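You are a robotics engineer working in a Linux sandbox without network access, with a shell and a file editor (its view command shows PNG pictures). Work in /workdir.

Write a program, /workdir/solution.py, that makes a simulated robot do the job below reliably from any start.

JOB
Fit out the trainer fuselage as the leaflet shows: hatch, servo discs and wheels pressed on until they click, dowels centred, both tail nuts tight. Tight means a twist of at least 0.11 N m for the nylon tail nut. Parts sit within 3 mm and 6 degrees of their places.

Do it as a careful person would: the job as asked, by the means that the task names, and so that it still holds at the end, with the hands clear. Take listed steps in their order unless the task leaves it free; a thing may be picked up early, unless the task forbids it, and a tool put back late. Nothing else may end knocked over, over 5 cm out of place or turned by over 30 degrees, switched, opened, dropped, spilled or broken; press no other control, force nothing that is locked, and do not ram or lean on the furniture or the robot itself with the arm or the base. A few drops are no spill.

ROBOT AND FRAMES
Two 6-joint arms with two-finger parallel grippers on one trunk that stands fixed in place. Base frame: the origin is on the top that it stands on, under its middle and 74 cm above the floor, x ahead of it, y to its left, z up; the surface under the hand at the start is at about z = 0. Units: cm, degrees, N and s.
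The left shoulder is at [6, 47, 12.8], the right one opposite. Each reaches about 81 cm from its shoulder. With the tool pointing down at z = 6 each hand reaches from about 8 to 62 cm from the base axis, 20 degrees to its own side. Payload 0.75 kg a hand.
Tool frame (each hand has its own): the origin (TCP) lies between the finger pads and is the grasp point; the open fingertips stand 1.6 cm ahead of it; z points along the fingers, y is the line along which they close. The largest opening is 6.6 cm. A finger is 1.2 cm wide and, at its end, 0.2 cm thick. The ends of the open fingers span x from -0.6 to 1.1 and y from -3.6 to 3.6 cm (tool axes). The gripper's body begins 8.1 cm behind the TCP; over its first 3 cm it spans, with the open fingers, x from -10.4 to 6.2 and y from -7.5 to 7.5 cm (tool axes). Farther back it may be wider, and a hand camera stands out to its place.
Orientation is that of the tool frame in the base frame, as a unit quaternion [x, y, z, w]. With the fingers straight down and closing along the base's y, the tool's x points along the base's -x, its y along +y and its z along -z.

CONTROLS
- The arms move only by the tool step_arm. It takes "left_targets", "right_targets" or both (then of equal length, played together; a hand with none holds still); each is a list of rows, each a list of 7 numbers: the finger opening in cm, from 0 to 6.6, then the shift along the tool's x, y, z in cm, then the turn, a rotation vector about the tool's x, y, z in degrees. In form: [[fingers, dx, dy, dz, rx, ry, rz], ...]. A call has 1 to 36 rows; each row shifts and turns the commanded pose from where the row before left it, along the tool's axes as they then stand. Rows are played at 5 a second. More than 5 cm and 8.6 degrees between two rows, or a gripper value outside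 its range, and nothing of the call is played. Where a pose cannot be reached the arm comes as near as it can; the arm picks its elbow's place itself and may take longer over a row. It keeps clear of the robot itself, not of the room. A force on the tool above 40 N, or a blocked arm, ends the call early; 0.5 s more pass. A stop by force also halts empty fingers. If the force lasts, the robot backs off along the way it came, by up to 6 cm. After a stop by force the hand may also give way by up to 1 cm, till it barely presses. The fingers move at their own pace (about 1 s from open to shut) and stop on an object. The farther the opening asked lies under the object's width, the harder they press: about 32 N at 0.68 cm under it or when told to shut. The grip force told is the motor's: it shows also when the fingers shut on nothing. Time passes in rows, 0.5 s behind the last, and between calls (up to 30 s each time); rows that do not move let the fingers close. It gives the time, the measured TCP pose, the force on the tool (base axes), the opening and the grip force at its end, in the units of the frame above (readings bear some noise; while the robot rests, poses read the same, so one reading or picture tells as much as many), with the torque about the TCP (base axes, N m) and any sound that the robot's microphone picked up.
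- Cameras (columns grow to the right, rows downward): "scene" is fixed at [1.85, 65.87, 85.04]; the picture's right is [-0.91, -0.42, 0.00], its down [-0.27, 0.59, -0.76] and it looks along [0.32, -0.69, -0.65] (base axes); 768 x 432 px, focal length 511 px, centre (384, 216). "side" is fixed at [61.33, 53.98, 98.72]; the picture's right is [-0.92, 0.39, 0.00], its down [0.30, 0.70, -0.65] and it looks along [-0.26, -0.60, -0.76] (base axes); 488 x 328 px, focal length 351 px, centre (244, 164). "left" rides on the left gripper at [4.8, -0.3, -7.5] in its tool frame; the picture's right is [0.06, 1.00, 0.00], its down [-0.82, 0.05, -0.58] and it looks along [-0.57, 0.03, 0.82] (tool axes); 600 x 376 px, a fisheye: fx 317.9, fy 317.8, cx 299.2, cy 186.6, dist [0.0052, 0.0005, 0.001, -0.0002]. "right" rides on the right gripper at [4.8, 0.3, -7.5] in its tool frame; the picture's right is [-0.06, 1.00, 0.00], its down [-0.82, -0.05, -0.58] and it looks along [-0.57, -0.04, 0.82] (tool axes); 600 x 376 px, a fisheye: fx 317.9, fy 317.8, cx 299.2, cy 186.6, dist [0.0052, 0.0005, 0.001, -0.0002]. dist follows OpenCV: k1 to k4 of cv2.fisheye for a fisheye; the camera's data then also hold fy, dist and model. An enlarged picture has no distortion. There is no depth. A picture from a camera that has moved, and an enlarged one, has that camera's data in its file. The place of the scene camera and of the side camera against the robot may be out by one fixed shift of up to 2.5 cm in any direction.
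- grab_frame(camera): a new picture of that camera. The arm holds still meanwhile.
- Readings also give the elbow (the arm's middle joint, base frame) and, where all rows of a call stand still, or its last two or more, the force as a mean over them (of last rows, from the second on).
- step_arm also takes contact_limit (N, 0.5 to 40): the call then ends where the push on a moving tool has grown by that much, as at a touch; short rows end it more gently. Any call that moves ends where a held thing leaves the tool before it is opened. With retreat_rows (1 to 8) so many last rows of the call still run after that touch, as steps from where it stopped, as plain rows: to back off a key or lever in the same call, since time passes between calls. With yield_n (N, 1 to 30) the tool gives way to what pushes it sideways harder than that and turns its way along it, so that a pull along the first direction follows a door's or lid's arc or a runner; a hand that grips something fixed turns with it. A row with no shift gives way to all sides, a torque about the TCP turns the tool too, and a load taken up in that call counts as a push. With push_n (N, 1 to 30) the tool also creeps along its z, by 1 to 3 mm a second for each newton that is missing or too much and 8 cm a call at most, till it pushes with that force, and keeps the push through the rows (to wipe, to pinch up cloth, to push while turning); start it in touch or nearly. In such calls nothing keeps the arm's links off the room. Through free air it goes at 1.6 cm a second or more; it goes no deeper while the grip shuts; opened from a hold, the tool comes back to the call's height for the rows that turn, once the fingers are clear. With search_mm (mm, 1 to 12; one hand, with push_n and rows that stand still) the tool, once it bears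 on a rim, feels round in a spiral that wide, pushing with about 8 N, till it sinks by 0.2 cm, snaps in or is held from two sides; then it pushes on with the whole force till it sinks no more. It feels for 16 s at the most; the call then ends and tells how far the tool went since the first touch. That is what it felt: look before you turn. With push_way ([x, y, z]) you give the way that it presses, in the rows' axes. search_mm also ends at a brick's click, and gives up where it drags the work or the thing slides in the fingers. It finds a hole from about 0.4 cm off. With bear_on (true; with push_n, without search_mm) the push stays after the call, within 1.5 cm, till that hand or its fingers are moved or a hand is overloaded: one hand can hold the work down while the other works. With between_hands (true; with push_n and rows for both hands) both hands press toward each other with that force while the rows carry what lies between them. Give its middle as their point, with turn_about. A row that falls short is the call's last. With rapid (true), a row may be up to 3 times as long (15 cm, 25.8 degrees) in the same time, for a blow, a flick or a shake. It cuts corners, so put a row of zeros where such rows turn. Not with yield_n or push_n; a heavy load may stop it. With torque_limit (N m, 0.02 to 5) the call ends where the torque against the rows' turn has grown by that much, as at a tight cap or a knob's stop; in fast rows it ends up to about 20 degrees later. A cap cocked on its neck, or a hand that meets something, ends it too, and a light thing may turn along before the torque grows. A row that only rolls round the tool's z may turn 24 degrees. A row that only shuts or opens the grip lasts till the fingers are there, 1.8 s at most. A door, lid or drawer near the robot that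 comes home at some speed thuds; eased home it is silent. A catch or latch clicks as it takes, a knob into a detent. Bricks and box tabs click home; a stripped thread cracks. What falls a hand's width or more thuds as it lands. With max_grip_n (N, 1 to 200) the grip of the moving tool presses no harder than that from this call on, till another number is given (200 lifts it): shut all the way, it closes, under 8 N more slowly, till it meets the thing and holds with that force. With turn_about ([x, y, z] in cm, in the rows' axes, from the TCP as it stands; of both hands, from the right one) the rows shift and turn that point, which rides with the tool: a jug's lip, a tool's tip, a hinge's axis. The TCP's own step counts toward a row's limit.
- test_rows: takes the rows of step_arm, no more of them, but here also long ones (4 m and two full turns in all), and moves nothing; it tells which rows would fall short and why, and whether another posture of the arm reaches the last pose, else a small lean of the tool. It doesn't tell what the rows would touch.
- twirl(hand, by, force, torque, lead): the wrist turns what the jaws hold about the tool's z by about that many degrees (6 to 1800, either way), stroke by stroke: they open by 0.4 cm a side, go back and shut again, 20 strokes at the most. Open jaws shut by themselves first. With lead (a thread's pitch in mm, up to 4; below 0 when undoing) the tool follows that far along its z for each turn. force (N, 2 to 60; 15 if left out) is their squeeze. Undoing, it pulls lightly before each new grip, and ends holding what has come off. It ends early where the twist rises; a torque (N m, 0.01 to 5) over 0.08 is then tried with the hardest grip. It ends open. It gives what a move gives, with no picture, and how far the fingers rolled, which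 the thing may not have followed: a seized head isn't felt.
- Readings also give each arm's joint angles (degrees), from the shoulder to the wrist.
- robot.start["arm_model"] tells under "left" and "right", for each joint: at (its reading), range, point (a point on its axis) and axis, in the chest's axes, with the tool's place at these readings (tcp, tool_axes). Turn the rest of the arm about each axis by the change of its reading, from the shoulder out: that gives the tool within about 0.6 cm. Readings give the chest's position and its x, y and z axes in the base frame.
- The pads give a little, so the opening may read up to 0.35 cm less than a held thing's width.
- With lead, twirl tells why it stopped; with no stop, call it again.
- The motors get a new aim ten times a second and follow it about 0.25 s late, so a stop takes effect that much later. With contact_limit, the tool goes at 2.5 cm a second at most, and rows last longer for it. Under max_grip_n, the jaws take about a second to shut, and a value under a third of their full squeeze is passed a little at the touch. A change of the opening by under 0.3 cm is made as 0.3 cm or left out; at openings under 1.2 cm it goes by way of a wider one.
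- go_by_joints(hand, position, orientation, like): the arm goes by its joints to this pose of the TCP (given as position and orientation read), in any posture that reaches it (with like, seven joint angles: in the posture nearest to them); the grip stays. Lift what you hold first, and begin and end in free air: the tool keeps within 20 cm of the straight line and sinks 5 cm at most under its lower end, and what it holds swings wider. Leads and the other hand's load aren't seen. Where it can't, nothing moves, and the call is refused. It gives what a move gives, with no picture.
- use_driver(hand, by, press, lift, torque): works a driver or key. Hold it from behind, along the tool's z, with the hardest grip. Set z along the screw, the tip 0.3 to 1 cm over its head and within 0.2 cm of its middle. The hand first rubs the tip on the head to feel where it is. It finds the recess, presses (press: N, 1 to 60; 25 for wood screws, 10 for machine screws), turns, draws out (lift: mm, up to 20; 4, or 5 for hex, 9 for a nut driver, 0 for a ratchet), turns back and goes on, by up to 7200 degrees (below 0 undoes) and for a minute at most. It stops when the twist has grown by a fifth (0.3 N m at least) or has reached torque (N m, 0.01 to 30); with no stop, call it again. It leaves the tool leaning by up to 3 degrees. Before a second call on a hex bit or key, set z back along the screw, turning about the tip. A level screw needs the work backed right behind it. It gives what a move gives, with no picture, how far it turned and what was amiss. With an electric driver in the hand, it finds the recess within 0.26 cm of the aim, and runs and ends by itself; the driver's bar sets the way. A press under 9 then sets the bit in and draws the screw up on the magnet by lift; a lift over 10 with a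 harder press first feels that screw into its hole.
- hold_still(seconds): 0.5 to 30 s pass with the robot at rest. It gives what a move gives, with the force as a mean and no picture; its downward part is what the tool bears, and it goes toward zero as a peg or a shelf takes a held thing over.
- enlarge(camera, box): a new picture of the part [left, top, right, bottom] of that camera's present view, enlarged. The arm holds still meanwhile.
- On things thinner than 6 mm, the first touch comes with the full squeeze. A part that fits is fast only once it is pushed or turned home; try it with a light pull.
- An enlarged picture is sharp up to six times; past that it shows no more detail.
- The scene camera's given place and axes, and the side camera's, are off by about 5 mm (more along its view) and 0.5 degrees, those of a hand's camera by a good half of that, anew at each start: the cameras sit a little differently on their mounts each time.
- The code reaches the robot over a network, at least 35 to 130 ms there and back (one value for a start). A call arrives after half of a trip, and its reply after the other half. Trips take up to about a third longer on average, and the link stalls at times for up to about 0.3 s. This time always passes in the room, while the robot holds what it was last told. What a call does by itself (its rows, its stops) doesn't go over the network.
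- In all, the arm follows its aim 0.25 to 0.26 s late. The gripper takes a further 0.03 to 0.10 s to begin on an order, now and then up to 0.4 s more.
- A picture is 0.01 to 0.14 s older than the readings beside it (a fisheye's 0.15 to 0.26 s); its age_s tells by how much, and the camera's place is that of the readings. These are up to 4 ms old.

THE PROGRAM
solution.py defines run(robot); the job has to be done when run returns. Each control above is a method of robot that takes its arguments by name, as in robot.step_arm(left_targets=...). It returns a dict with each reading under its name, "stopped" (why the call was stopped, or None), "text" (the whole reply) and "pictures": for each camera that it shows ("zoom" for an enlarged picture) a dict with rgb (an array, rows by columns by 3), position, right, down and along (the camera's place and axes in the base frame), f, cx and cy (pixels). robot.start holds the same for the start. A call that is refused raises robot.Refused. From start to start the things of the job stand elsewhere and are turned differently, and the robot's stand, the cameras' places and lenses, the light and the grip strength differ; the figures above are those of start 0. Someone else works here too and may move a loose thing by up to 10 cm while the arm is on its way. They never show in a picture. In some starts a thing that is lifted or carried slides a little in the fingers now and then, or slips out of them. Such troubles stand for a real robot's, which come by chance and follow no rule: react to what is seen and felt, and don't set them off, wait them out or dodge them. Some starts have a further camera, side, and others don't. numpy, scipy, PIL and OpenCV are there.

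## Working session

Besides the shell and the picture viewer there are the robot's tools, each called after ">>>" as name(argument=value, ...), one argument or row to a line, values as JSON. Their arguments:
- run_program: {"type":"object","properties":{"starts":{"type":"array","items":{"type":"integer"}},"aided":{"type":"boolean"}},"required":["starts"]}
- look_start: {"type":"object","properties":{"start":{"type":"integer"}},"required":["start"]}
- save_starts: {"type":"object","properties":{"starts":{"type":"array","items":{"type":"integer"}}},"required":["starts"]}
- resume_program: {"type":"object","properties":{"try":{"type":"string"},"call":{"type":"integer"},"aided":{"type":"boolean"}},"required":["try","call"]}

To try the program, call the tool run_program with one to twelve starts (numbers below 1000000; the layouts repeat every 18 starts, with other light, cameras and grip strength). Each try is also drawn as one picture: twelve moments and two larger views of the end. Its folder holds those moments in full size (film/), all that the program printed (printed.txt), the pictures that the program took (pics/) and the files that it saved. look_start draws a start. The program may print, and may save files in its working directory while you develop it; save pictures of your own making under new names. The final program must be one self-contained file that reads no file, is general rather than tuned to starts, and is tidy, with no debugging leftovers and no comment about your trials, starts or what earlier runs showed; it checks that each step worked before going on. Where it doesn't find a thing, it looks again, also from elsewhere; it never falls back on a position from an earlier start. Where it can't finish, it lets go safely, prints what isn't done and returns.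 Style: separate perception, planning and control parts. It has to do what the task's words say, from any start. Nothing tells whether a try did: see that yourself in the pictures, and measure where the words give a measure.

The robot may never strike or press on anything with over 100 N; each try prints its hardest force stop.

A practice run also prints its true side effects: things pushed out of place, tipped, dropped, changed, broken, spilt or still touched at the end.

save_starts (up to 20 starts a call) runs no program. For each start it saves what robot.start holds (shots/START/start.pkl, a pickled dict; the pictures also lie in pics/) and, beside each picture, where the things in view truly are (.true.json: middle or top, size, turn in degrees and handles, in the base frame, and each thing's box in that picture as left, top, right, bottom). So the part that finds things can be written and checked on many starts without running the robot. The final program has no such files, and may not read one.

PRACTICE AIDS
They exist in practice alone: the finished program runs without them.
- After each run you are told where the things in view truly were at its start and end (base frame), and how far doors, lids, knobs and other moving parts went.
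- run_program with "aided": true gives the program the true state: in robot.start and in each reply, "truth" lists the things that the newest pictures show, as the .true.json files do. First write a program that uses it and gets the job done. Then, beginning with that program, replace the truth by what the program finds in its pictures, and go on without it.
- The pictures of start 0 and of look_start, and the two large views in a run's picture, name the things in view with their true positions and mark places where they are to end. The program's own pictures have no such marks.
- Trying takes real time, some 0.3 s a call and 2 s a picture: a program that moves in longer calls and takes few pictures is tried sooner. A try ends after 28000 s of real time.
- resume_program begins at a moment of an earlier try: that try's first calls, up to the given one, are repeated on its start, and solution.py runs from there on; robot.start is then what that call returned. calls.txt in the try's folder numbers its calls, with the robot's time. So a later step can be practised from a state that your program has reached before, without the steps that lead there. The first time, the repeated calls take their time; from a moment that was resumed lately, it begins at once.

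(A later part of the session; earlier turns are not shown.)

View /workdir/v/a.png

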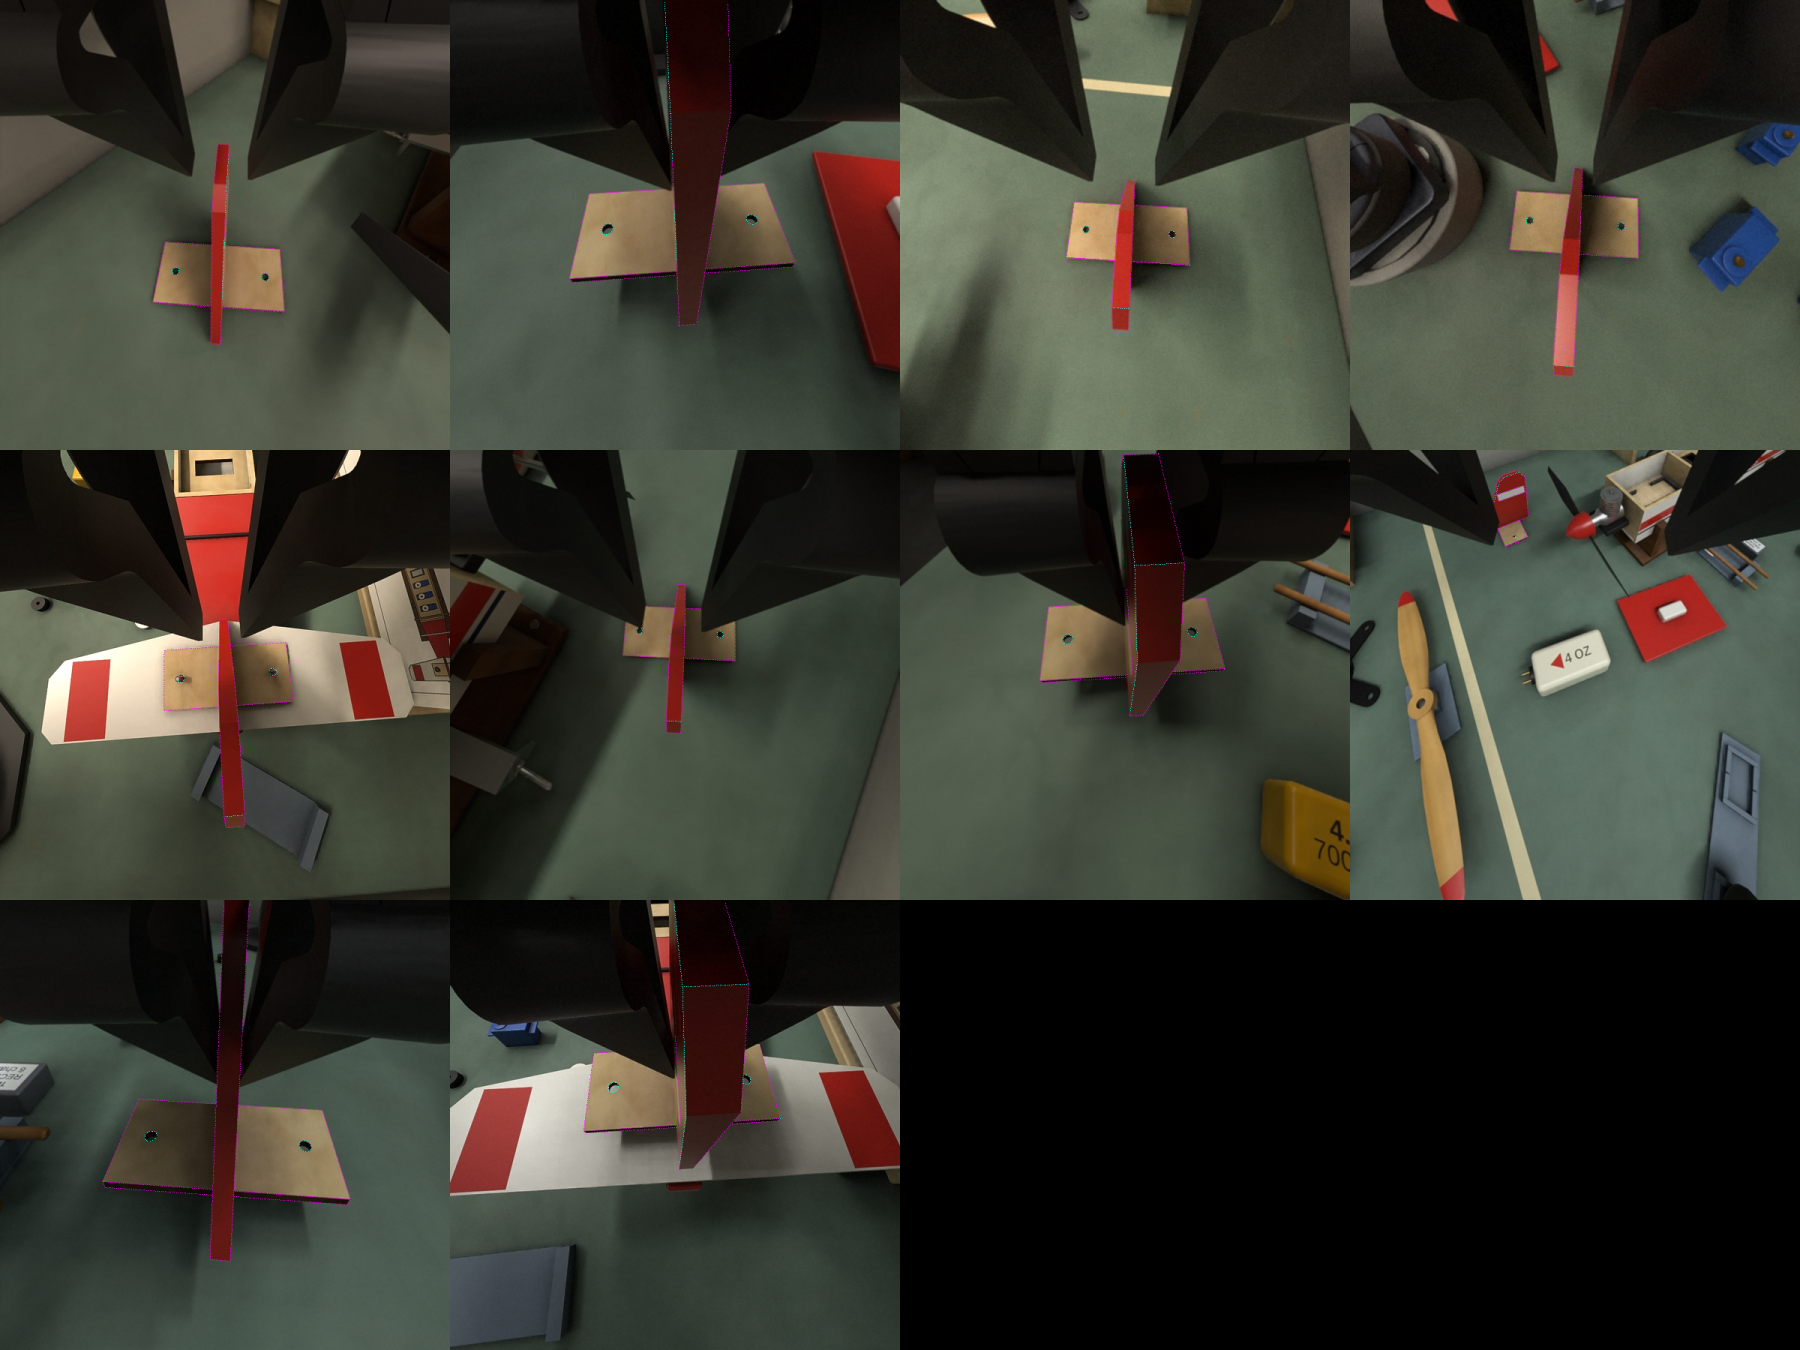

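```bash
cd /workdir; wc -l src/*.py; cat build.sh; cat src/10_geometry.py src/15_arm.py src/20_solids.py
```

```text
   103 src/10_geometry.py
    58 src/15_arm.py
   108 src/20_solids.py
    68 src/30_shapes.py
    75 src/32_parts.py
   208 src/40_fit.py
   175 src/42_detect.py
    95 src/44_calibration.py
   129 src/46_scene.py
    68 src/50_room.py
   156 src/52_grips.py
   230 src/54_plan.py
   142 src/60_hand.py
   380 src/70_job.py
  1995 total
#!/bin/sh
# usage: build.sh [dev files...]
cd /workdir && cat src/*.py "$@" > solution.py && python -m py_compile solution.py && wc -l solution.py
import copy
import itertools

import cv2
import numpy as np
from scipy import ndimage
from scipy.spatial import ConvexHull
from scipy.spatial.transform import Rotation

# ======================================================================================================
# GEOMETRY  (centimetres and degrees; a pose is a 4 x 4 matrix)
# ======================================================================================================
UP = np.array([0.0, 0.0, 1.0])
RANDOM = np.random.default_rng(1)


def pose(position=(0, 0, 0), turn=None):
    matrix = np.eye(4)
    matrix[:3, 3] = position
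    if turn is not None:
        matrix[:3, :3] = turn
    return matrix


def shift(x=0.0, y=0.0, z=0.0):
    return pose((x, y, z))


def spin(axis, degrees):
    """A turn about "x", "y", "z" or a unit vector."""
    axis = np.eye(3)["xyz".index(axis)] if isinstance(axis, str) else np.asarray(axis, float)
    return pose(turn=turn_matrix(axis * np.radians(degrees)))


def turn_matrix(vector):
    return cv2.Rodrigues(np.asarray(vector, float))[0]


def turn_vector(matrix):
    return Rotation.from_matrix(matrix[:3, :3]).as_rotvec()


def inverse(matrix):
    return pose(-matrix[:3, :3].T @ matrix[:3, 3], matrix[:3, :3].T)


def apply(matrix, points):
    return np.asarray(points, float) @ matrix[:3, :3].T + matrix[:3, 3]


def unit(vector):
    vector = np.asarray(vector, float)
    return vector / np.maximum(np.linalg.norm(vector, axis=-1, keepdims=True), 1e-12)


def angle_between(first, second):
    return np.degrees(np.linalg.norm(turn_vector(inverse(first) @ second)))


def heading(matrix):
    return np.degrees(np.arctan2(matrix[1, 0], matrix[0, 0]))


def lean(matrix):
    return np.degrees(np.arccos(np.clip(matrix[2, 2], -1, 1)))


def wrap(degrees, period=360.0):
    return (degrees + period / 2) % period - period / 2


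def blend(first, second, share):
    turn = first[:3, :3] @ turn_matrix(share * turn_vector(inverse(first) @ second))
    return pose(first[:3, 3] + share * (second[:3, 3] - first[:3, 3]), turn)


def twist_pose(twist):
    """The small motion [shift, turn in radians] as a pose."""
    return pose(twist[:3], turn_matrix(twist[3:]))


def pose_twist(matrix):
    return np.r_[matrix[:3, 3], turn_vector(matrix)]


def adjoint(matrix):
    """Carries a twist from a frame into the frame in which that one has this pose."""
    turn, (x, y, z) = matrix[:3, :3], matrix[:3, 3]
    result = np.kron(np.eye(2), turn)
    result[:3, 3:] = np.array([[0, -z, y], [z, 0, -x], [-y, x, 0]]) @ turn
    return result


def doubt(shifts, turns, frame=None):
    """Covariance of a twist with these deviations (cm, degrees) along and about the axes of a frame."""
    spread = np.r_[np.broadcast_to(shifts, 3), np.radians(np.broadcast_to(turns, 3))]
    root = np.diag(spread) if frame is None else adjoint(frame) * spread
    return root @ root.T


def carried(covariance, frame):
    return adjoint(frame) @ covariance @ adjoint(frame).T



# ======================================================================================================
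# KINEMATICS
# ======================================================================================================
class Kinematics:
    """Waist, shoulder, elbow and a roll-pitch-roll wrist, with the lengths and limits of the robot's arm model."""

    def __init__(self, start, side):
        model, joints = start["arm_model"][side], [0, 1, 3, 4, 5, 6]
        points = np.array(model["point"])
        upper = points[3] - points[1]
        self.shoulder = points[1] + [0, 0, start["chest position"][2]]
        self.lengths = np.linalg.norm([upper, points[5] - points[3], model["tcp"] - points[5]], axis=1)
        self.bend = np.degrees(np.arctan2(np.cross(UP, upper) @ model["axis"][1], upper[2])) - model["at"][1]
        self.limits = np.array(model["range"])[joints]

    def frames(self, joints):
        """The frames of the six joints, then the tool's."""
        upper = self.lengths[0] * np.array([np.sin(np.radians(self.bend)), 0, np.cos(np.radians(self.bend))])
        links = [self.shoulder, 0 * UP, upper, self.lengths[1] * UP, 0 * UP, 0 * UP]
        frames = [np.eye(4)]
        for link, axis, angle in zip(links, "zyyzyz", joints):
            frames.append(frames[-1] @ pose(link) @ spin(axis, angle))
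        return frames[1:] + [frames[-1] @ shift(z=self.lengths[2])]

    def tool(self, joints):
        return self.frames(joints)[-1]

    def twists(self, joints):
        """The motion of the tool, as a twist in the base frame, for one degree of each joint (columns)."""
        axes = [(frame[:3, 3], frame[:3, "xyz".index(axis)]) for frame, axis in zip(self.frames(joints), "zyyzyz")]
        return np.radians([np.r_[np.cross(point, axis), axis] for point, axis in axes]).T

    def solve(self, tools):
        """Joint angles for tool poses, with the elbow up and the wrist bent down; NaN where they are too far."""
        upper, fore, hand = self.lengths
        x, y, z = np.moveaxis(tools[..., :3, 3] - hand * tools[..., :3, 2] - self.shoulder, -1, 0)
        waist, distance = np.arctan2(y, x), np.sqrt(x * x + y * y + z * z)
        with np.errstate(invalid="ignore"):
            fold = np.arccos((distance ** 2 - upper ** 2 - fore ** 2) / (2 * upper * fore))
        raised = np.arctan2(np.hypot(x, y), z) - np.arctan2(fore * np.sin(fold), upper + fore * np.cos(fold))
        c, s, cp, sp = np.cos(waist), np.sin(waist), np.cos(raised + fold), np.sin(raised + fold)
        forearm = np.moveaxis(np.array([[c * cp, s * cp, -sp], [-s, c, 0 * c], [c * sp, s * sp, cp]]), (0, 1), (-2, -1))
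        w = forearm @ tools[..., :3, :3]
        wrist = np.arctan2(w[..., 1, 2], w[..., 0, 2]), np.arccos(w[..., 2, 2].clip(-1, 1)), np.arctan2(w[..., 2, 1], -w[..., 2, 0])
        return np.degrees(np.stack([waist, raised, fold, *wrist], axis=-1)) + [0, -self.bend, self.bend, 0, 0, 0]

    @staticmethod
    def sweep(first, second):
        """Roughly how many centimetres the hand travels between two sets of joint angles."""
        return np.linalg.norm((second - first) * [0.85, 0.85, 0.7, 0.35, 0.35, 0.2])

    def slack(self, joints):
        """Degrees left to the nearest joint limit, stretched elbow or straight wrist; below zero out of reach."""
        low = np.maximum(self.limits[:, 0], [-110, -180, self.bend + 12, -110, 14, -180])
        high = np.minimum(self.limits[:, 1], [110, 180, 165, 110, 180, 180])
        return np.nan_to_num(np.minimum(joints - low, high - joints).min(-1), nan=-90)

# ======================================================================================================
# SHAPES: everything is a union of convex solids
# ======================================================================================================
COLOURS = {
    "mat": (90, 108, 100), "red": (170, 48, 44), "white": (215, 217, 217), "ply": (185, 165, 126),
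    "brown": (82, 58, 42), "black": (36, 37, 38), "foam": (46, 46, 54), "navy": (24, 28, 66),
    "blue": (48, 76, 146), "yellow": (200, 158, 40), "slate": (66, 71, 76), "rack": (94, 106, 122),
    "cream": (218, 217, 202), "beech": (134, 102, 70), "brass": (140, 122, 80), "lining": (176, 174, 168),
    "steel": (150, 152, 156), "hole": (70, 70, 70),
}
COLOUR_NAMES = list(COLOURS)
LOG_COLOURS = np.log(np.array(list(COLOURS.values())) + 20.0)
CHANGEABLE = np.array([name in ("steel", "brass", "hole") for name in COLOUR_NAMES])
DULL = np.array([name in ("steel", "hole", "lining", "slate") for name in COLOUR_NAMES])


class Solid:
    """The convex hull of points. `faces` gives other colours by outward direction; a solid that is not `traced`
    hides what lies behind it but its own outline is not looked for."""

    def __init__(self, points, colour, faces=(), traced=True):
        self.points = np.asarray(points, float)
        self.colour, self.faces, self.traced = colour, faces, traced
        self.planes = None

    def prepare(self):
        if self.planes is not None:
            return self
        hull = ConvexHull(self.points)
        _, first, face = np.unique(np.round(hull.equations, 5) + 0.0, axis=0, return_index=True, return_inverse=True)
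        self.planes, face = hull.equations[first], face.ravel()
        facet, corner = np.nonzero(face[:, None] < face[hull.neighbors])
        self.ends = np.c_[hull.simplices[facet, (corner + 1) % 3], hull.simplices[facet, (corner + 2) % 3]]
        self.sides = np.c_[face[facet], face[hull.neighbors[facet, corner]]]
        normals = self.planes[:, :3]
        self.sharp = np.sum(normals[self.sides[:, 0]] * normals[self.sides[:, 1]], axis=1) < 0.6
        self.paint = np.full(len(normals), COLOUR_NAMES.index(self.colour))
        for direction, colour in self.faces:
            self.paint[normals @ direction > 0.9] = COLOUR_NAMES.index(colour)
        self.centre = (self.points.min(0) + self.points.max(0)) / 2
        self.radius = np.linalg.norm(self.points - self.centre, axis=1).max()
        return self

    def moved(self, matrix, traced=None):
        other = copy.copy(self.prepare())
        other.points, other.centre = apply(matrix, self.points), apply(matrix, self.centre)
        normals = self.planes[:, :3] @ matrix[:3, :3].T
        other.planes = np.c_[normals, self.planes[:, 3] - normals @ matrix[:3, 3]]
        other.traced = self.traced if traced is None else self.traced and traced
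        return other


def placed(solids, matrix, traced=None):
    return [solid.moved(matrix, traced) for solid in solids]


def span(size):
    return (-size / 2, size / 2) if np.isscalar(size) else size


def box(x, y, z, colour, rounding=0.0, **more):
    """Each extent is a pair of bounds, or a width about zero."""
    low, high = np.sort([span(x), span(y), span(z)], axis=1).T
    signs = np.array(list(itertools.product((-1, 1), repeat=3)))
    corners = np.where(signs < 0, low + rounding, high - rounding)
    if rounding:
        octant = unit([p for p in itertools.product(range(5), repeat=3) if sum(p) == 4])
        corners = (corners[:, None] + rounding * signs[:, None] * octant).reshape(-1, 3)
    return Solid(corners, colour, **more)


def prism(outline, axis, bounds, colour, **more):
    return Solid([np.insert(np.array(p, float), "xyz".index(axis), b) for b in span(bounds) for p in outline], colour, **more)


def turned(profile, axis, centre, colour, sides=24, **more):
    """A turned solid from (radius, place along the axis) pairs; `centre` holds the two other coordinates."""
    angles = np.arange(sides) * 2 * np.pi / sides
    ring = np.c_[np.cos(angles), np.sin(angles)]
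    points = [np.insert(ring * radius + centre, "xyz".index(axis), at, axis=1) for radius, at in profile]
    return Solid(np.vstack(points), colour, **more)


def rod(radius, axis, centre, bounds, colour, **more):
    return turned([(radius, at) for at in span(bounds)], axis, centre, colour, **more)


def cast(solids, rays):
    """Depth, colour index and normal of what rays from the origin meet first."""
    depth, paint, normal = np.full(len(rays), np.inf), np.zeros(len(rays), int), np.zeros((len(rays), 3))
    directions = unit(rays)
    for solid in solids:
        reach = solid.centre @ solid.centre - solid.radius ** 2
        near = np.nonzero(directions @ solid.centre > np.sqrt(reach))[0] if reach > 0 else np.arange(len(rays))
        if not len(near):
            continue
        slope = rays[near] @ solid.planes[:, :3].T
        slope[slope == 0] = 1e-12
        crossing = -solid.planes[:, 3] / slope
        entries = np.where(slope < 0, crossing, -np.inf)
        face = entries.argmax(1)
        entry = entries[np.arange(len(near)), face]
        hit = (entry < np.where(slope > 0, crossing, np.inf).min(1)) & (entry > 0) & (entry < depth[near])
        depth[near[hit]], paint[near[hit]] = entry[hit], solid.paint[face[hit]]
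        normal[near[hit]] = solid.planes[face[hit], :3]
    return depth, paint, normal
```

```bash
cd /workdir; cat src/30_shapes.py src/32_parts.py
```

```text
# The fuselage's frame: origin on the table under the firewall, x towards the nose, y to the aircraft's left.
RIM, TRAY, BAY_FLOOR, TAIL_SEAT = 13.0, 11.4, 8.2, 13.2
POCKETS = ((-16.0, 1.55, 2.65), (-21.0, 1.45, 2.3), (-25.5, 1.05, 2.05), (-29.9, 1.05, 2.05), (-34.3, 1.05, 2.05))
DOWEL_HOLES, DOWEL_HEIGHT = (-13.4, -37.6), 12.1
STUD_X, STUD_Y, STUD_TOP = -55.35, 3.3, 15.43
AXLE_X, AXLE_Z, COLLAR_Y, AXLE_END = -9.5, 4.0, 8.8, 11.0
END_WALL, BACK_WALL, TAPE_LINE = -76.5, -30.5, 26.0


def fuselage_shape():
    tray = dict(z=(TRAY - 0.5, TRAY), colour="brown", faces=[(UP, "ply")])
    solids = [box(x, 7.2, (6, RIM), "ply") for x in ((-0.5, 0), (-12.5, -12), (-39, -38.5))]
    front = -12.5
    for x, half_length, half_width in POCKETS:
        solids.append(box((x + half_length, front), 7.2, **tray))
        front = x - half_length
        solids += [box((front, x + half_length), (side * half_width, side * 3.6), **tray) for side in (1, -1)]
    solids += [
        box((-38.5, front), 7.2, **tray),
        box((-23.5, -12.5), 7.2, (6, 9.9), "foam", traced=False),
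        box((-38.5, -23.5), 7.2, (6, 6.4), "foam", traced=False),
        box((-12, -0.5), 7.2, (6, BAY_FLOOR), "ply"),
        box((-2.5, -2.0), 4.3, (BAY_FLOOR, 8.9), "black"),
        box((-11.7, -11.2), 4.3, (BAY_FLOOR, 8.9), "black"),
        Solid([(x, side * y, z) for x, y, heights in ((-39, 4, (6, RIM)), (-59.3, 0.9, (11, 12.92)))
               for side in (1, -1) for z in heights], "red"),
        box((STUD_X - 3, STUD_X + 3), 9.04, (12.92, TAIL_SEAT), "ply"),
        box((-45.5, -1.5), 11.0, (0, 1), "brown"),
        rod(1.4, "z", (2.2, 0), (9, 14.4), "steel", sides=12, traced=False),
        box((0, 5.7), 3.6, (8, 11), "steel", traced=False),
        turned([(1.8, 5.7), (1.7, 6.85), (1.2, 8), (0.1, 9.2)], "x", (0, 10), "red", sides=16),
        prism([(y, edge * z) for y, z in ((-10.5, 0.1), (-7, 0.9), (7, 0.9), (10.5, 0.1)) for edge in (1, -1)], "x", 0.7, "black",
              traced=False).moved(shift(6.33, 0, 10) @ spin("x", -17)),
    ]
    for x in (-4.0, -32.5):
        solids.append(box((x - 0.75, x + 0.75), 8.0, (1, 6), "brown"))
        solids += [box((x - 0.75, x + 0.75), (side * 4.02, side * 5.2), (1, 8.5), "brown") for side in (1, -1)]
    for side in (1, -1):
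        outward = np.array([0, side, 0])
        leg = (AXLE_X - 1.1, AXLE_X + 1.1)
        solids += [
            box((-39, 0), (side * 3.6, side * 4.01), (6, RIM), "ply", faces=[(outward, "white"), (-outward, "lining")]),
            box((-39, 0), (side * 4.0, side * 4.015), (8.72, 10.62), "red"),
            box((-39, 0), (side * 4.0, side * 4.015), (7.88, 8.32), "navy"),
            box((-5.23, -2.0), (side * 2.12, side * 2.63), (BAY_FLOOR, 8.9), "black"),
            box((-11.7, -8.46), (side * 2.12, side * 2.63), (BAY_FLOOR, 8.9), "black"),
            turned([(0.2, TAIL_SEAT), (0.2, STUD_TOP - 0.15), (0.11, STUD_TOP)], "z", (STUD_X, side * STUD_Y), "steel", sides=12),
            prism([(side * 3.5, 6.1), (side * 8.5, 5.13), (side * 8.5, 4.83), (side * 3.5, 5.8)], "x", leg, "steel"),
            box(leg, (side * 8.2, side * 8.5), (3.0, 5.13), "steel"),
            rod(0.5, "y", (AXLE_X, AXLE_Z), (side * 8.5, side * COLLAR_Y), "steel", sides=16),
            turned([(0.19, side * COLLAR_Y), (0.19, side * (AXLE_END - 0.2)), (0.1, side * AXLE_END)], "y", (AXLE_X, AXLE_Z),
                   "steel", sides=12),
        ]
        solids += [rod(0.35, "y", (x, DOWEL_HEIGHT), (side * 3.595, side * 4.015), "hole") for x in DOWEL_HOLES]
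    return solids


def bench_shape():
    """The table, the walls, the leaflets on their shelves and the other kit beyond the tape."""
    leaflet = [(-13.75, 10.65), (-26.2, 38.3), (BACK_WALL, 38.3), (BACK_WALL, 10.65)]
    return [
        box((-90, 90), (-50, 70), (-9, 0), "mat"), box((-99, END_WALL), (-50, 90), (0, 120), "lining"),
        box((-90, 90), (-50, BACK_WALL), (0, 120), "lining"), prism(leaflet, "x", (-58.5, -16.5), "white"),
        box((-59.1, -15.9), (BACK_WALL, -13.3), (9.3, 10.65), "ply"), prism(leaflet, "x", (35, 80), "white"),
        *[box((x - 0.6, x + 0.6), (BACK_WALL, -15.1), (0, 9.3), "ply") for x in (-57.5, -17.5)],
        box((35, 80), (BACK_WALL, -13.3), (0, 10.65), "ply"), box((TAPE_LINE + 2.5, 80), (-14, 22), (0, 4), "beech"),
        box((34, 80), (-14, 22), (0, 9), "black")]


class Kind:
    """A sort of thing. Its frame lies under its middle, x forward; it looks the same after `period` degrees about z.
    `mark` is the colour by which it is first noticed; `stand` is what it is laid out on, at the height `raised`."""

    def __init__(self, name, solids, mark, period=360, stand=(), raised=0.0):
        self.name, self.solids, self.mark, self.period = name, solids, COLOUR_NAMES.index(mark), period
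        self.stand, self.rests = stand, [shift(z=raised)]
        self.points = np.vstack([solid.points for solid in solids])
        self.centre = (self.points.min(0) + self.points.max(0)) / 2
        self.radius = np.linalg.norm(self.points - self.centre, axis=1).max()
        self.marked_area = max(ConvexHull(solid.points[:, :2]).volume for solid in solids if solid.colour == mark)


def mirrored(outline):
    return [(x, side * y) for x, y in outline for side in (1, -1)]


def bore(radius, centre, top):
    return rod(radius, "z", centre, (top - 0.1, top + 0.004), "hole", sides=16)


SHAFT_Y, SHAFT_TOP, FLANGE = 1.0, 4.2, 2.62
WHEEL_RADIUS, WHEEL_HALF_WIDTH, DOWEL_HALF_LENGTH = 2.75, 0.87, 5.8
TYRE = [(WHEEL_RADIUS - 0.6 + 0.6 * np.cos(a), WHEEL_HALF_WIDTH * np.sin(a)) for a in np.radians(np.arange(-90, 91, 22.5))]

FUSELAGE = Kind("fuselage", fuselage_shape(), "red")
TANK = Kind("tank", [
    box(8.6, 4, (0, 3.8), "cream", 0.6), rod(0.87, "x", (0, 2.38), (4.3, 4.8), "black"),
    prism([(2.41, 0), (1.01, 0.8), (1.01, -0.8)], "z", (3.7, 3.804), "red"),
    *[rod(0.16, "x", (y, 2.35), (4.3, 5.6), "brass", sides=8) for y in (0.4, -0.4)]], "cream")
HATCH = Kind("hatch", [
    box(12.4, 8, (0.48, 0.96), "red", 0.18), box(3.4, 1.6, (0.7, 2.2), "white", 0.26),
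    box(10.8, 6.9, (0, 0.48), "ply", traced=False)], "red", 180)
PACK = Kind("battery pack", [box(3, 5.2, (0, 2.8), "yellow", 0.37)], "yellow", 180)
RECEIVER = Kind("receiver", [box(2.8, 4.5, (0, 1.8), "slate", 0.18), box(2.2, 3.8, (1.7, 1.82), "white")], "white", 180)
SERVO = Kind("servo", [
    box(2, 4, (0, 3.6), "blue", 0.15), box(1.9, 5.4, (FLANGE, 2.83), "blue"), rod(0.8, "z", (0, SHAFT_Y), (3.5, 3.8), "blue"),
    turned([(0.26, 3.8), (0.26, 4.12), (0.2, SHAFT_TOP)], "z", (0, SHAFT_Y), "brass", sides=12)], "blue")
DISC = Kind("servo disc", [
    turned([(1.16, 0.38), (1.2, 0.42), (1.2, 0.8), (1.16, 0.84)], "z", (0, 0), "white", sides=32),
    rod(0.6, "z", (0, 0), (0, 0.38), "white"), turned([(0.3, 0.84), (0.24, 0.92)], "z", (0, 0), "steel", sides=16)], "white", 0)
DOWEL = Kind("dowel", [
    turned([(0.22, -DOWEL_HALF_LENGTH), (0.3, -5.68), (0.3, 5.68), (0.22, DOWEL_HALF_LENGTH)], "y", (0, 0), "beech", sides=12)],
    "beech", 180, [box(2, (side * 3, side * 4.1), (-1.9, -0.1), "rack") for side in (1, -1)] + [box(3.3, 8.2, (-1.9, -1.6), "rack")], 1.9)
TAILPLANE = Kind("tailplane", [
    prism(mirrored([(4.0, 0), (1.8, 12), (0.6, 13), (-2.8, 13), (-3.6, 12.2)]), "z", (0, 0.6), "white"),
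    *[box((-3.5, 1.7), (side * 8.6, side * 11.4), (0.5, 0.604), "red") for side in (1, -1)],
    *[bore(0.26, (0, side * STUD_Y), 0.6) for side in (1, -1)]], "white", 360, [box(4, 16, (-1.8, 0), "rack")], 1.8)
FIN = Kind("fin", [
    box(4, 9, (0, 0.4), "brown", faces=[(UP, "ply")]),
    prism([(4.0, 0.4), (-0.2, 10.4), (-1.2, 11.2), (-3.6, 11.2), (-4.4, 10), (-3.8, 0.4)], "y", 0.52, "red"),
    box((-3.9, 0.5), 0.53, (6.78, 8.2), "white"), *[bore(0.26, (0, side * STUD_Y), 0.4) for side in (1, -1)]], "red")
NUT = Kind("tail nut", [rod(0.9, "z", (0, 0), (0, 1.1), "black"), bore(0.24, (0, 0), 1.1)], "black", 0)
WHEEL = Kind("wheel", [
    turned(TYRE, "y", (0, 0), "black"), rod(1.48, "y", (0, 0), 1.75, "lining"), rod(0.25, "y", (0, 0), 1.76, "hole", sides=12)],
    "black", 180, [box(4.2, 2.9, (-3.05, -2.15), "rack"), box(8.6, 3.7, (-3.05, -2.75), "rack")], 3.05)


def finger_shape(opening):
    """Both fingers in the tool's frame."""
    root = [(-1.93, 0.49, -3.2), (1.73, 0.28, -3.2), (-2.1, 2.3, -3.2), (1.78, 2.36, -3.2)]
    tip = [(x, y, 1.6) for x in (-0.14, 0.87) for y in (-0.016, 0.15)]
    bulge = [(-2.57, 0.67, -5), (-2.57, 2.7, -5), (2.62, 0.8, -4.45), (2.62, 2.63, -4.45), (2.8, 0.8, -5.2), (2.8, 2.7, -5.2)]
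    bulge += [(x, y, -8) for x in (-2, 2) for y in (0.45, 2.7)]
    return [Solid([(x, side * (y + opening / 2), z) for x, y, z in points], "black")
            for side in (1, -1) for points in (root + tip, root + bulge)]


def gripper_shape():
    """The gripper behind the fingers: rail, camera and its stalk, motor, the block on its back, and the wrist."""
    rail = prism([(-1.9, -8), (1.9, -8), (-3, -10.4), (2.8, -10.4)], "y", 15, "black")
    extents = [((2.8, 6.2), 2.8, (-10.4, -7.9)), ((-4, 1.5), 3.6, (-17, -10)), ((-11, -4), 5.6, (-14, -9.7)), (8, 8, (-24, -14))]
    return [rail] + [box(*extent, "black") for extent in extents]
```

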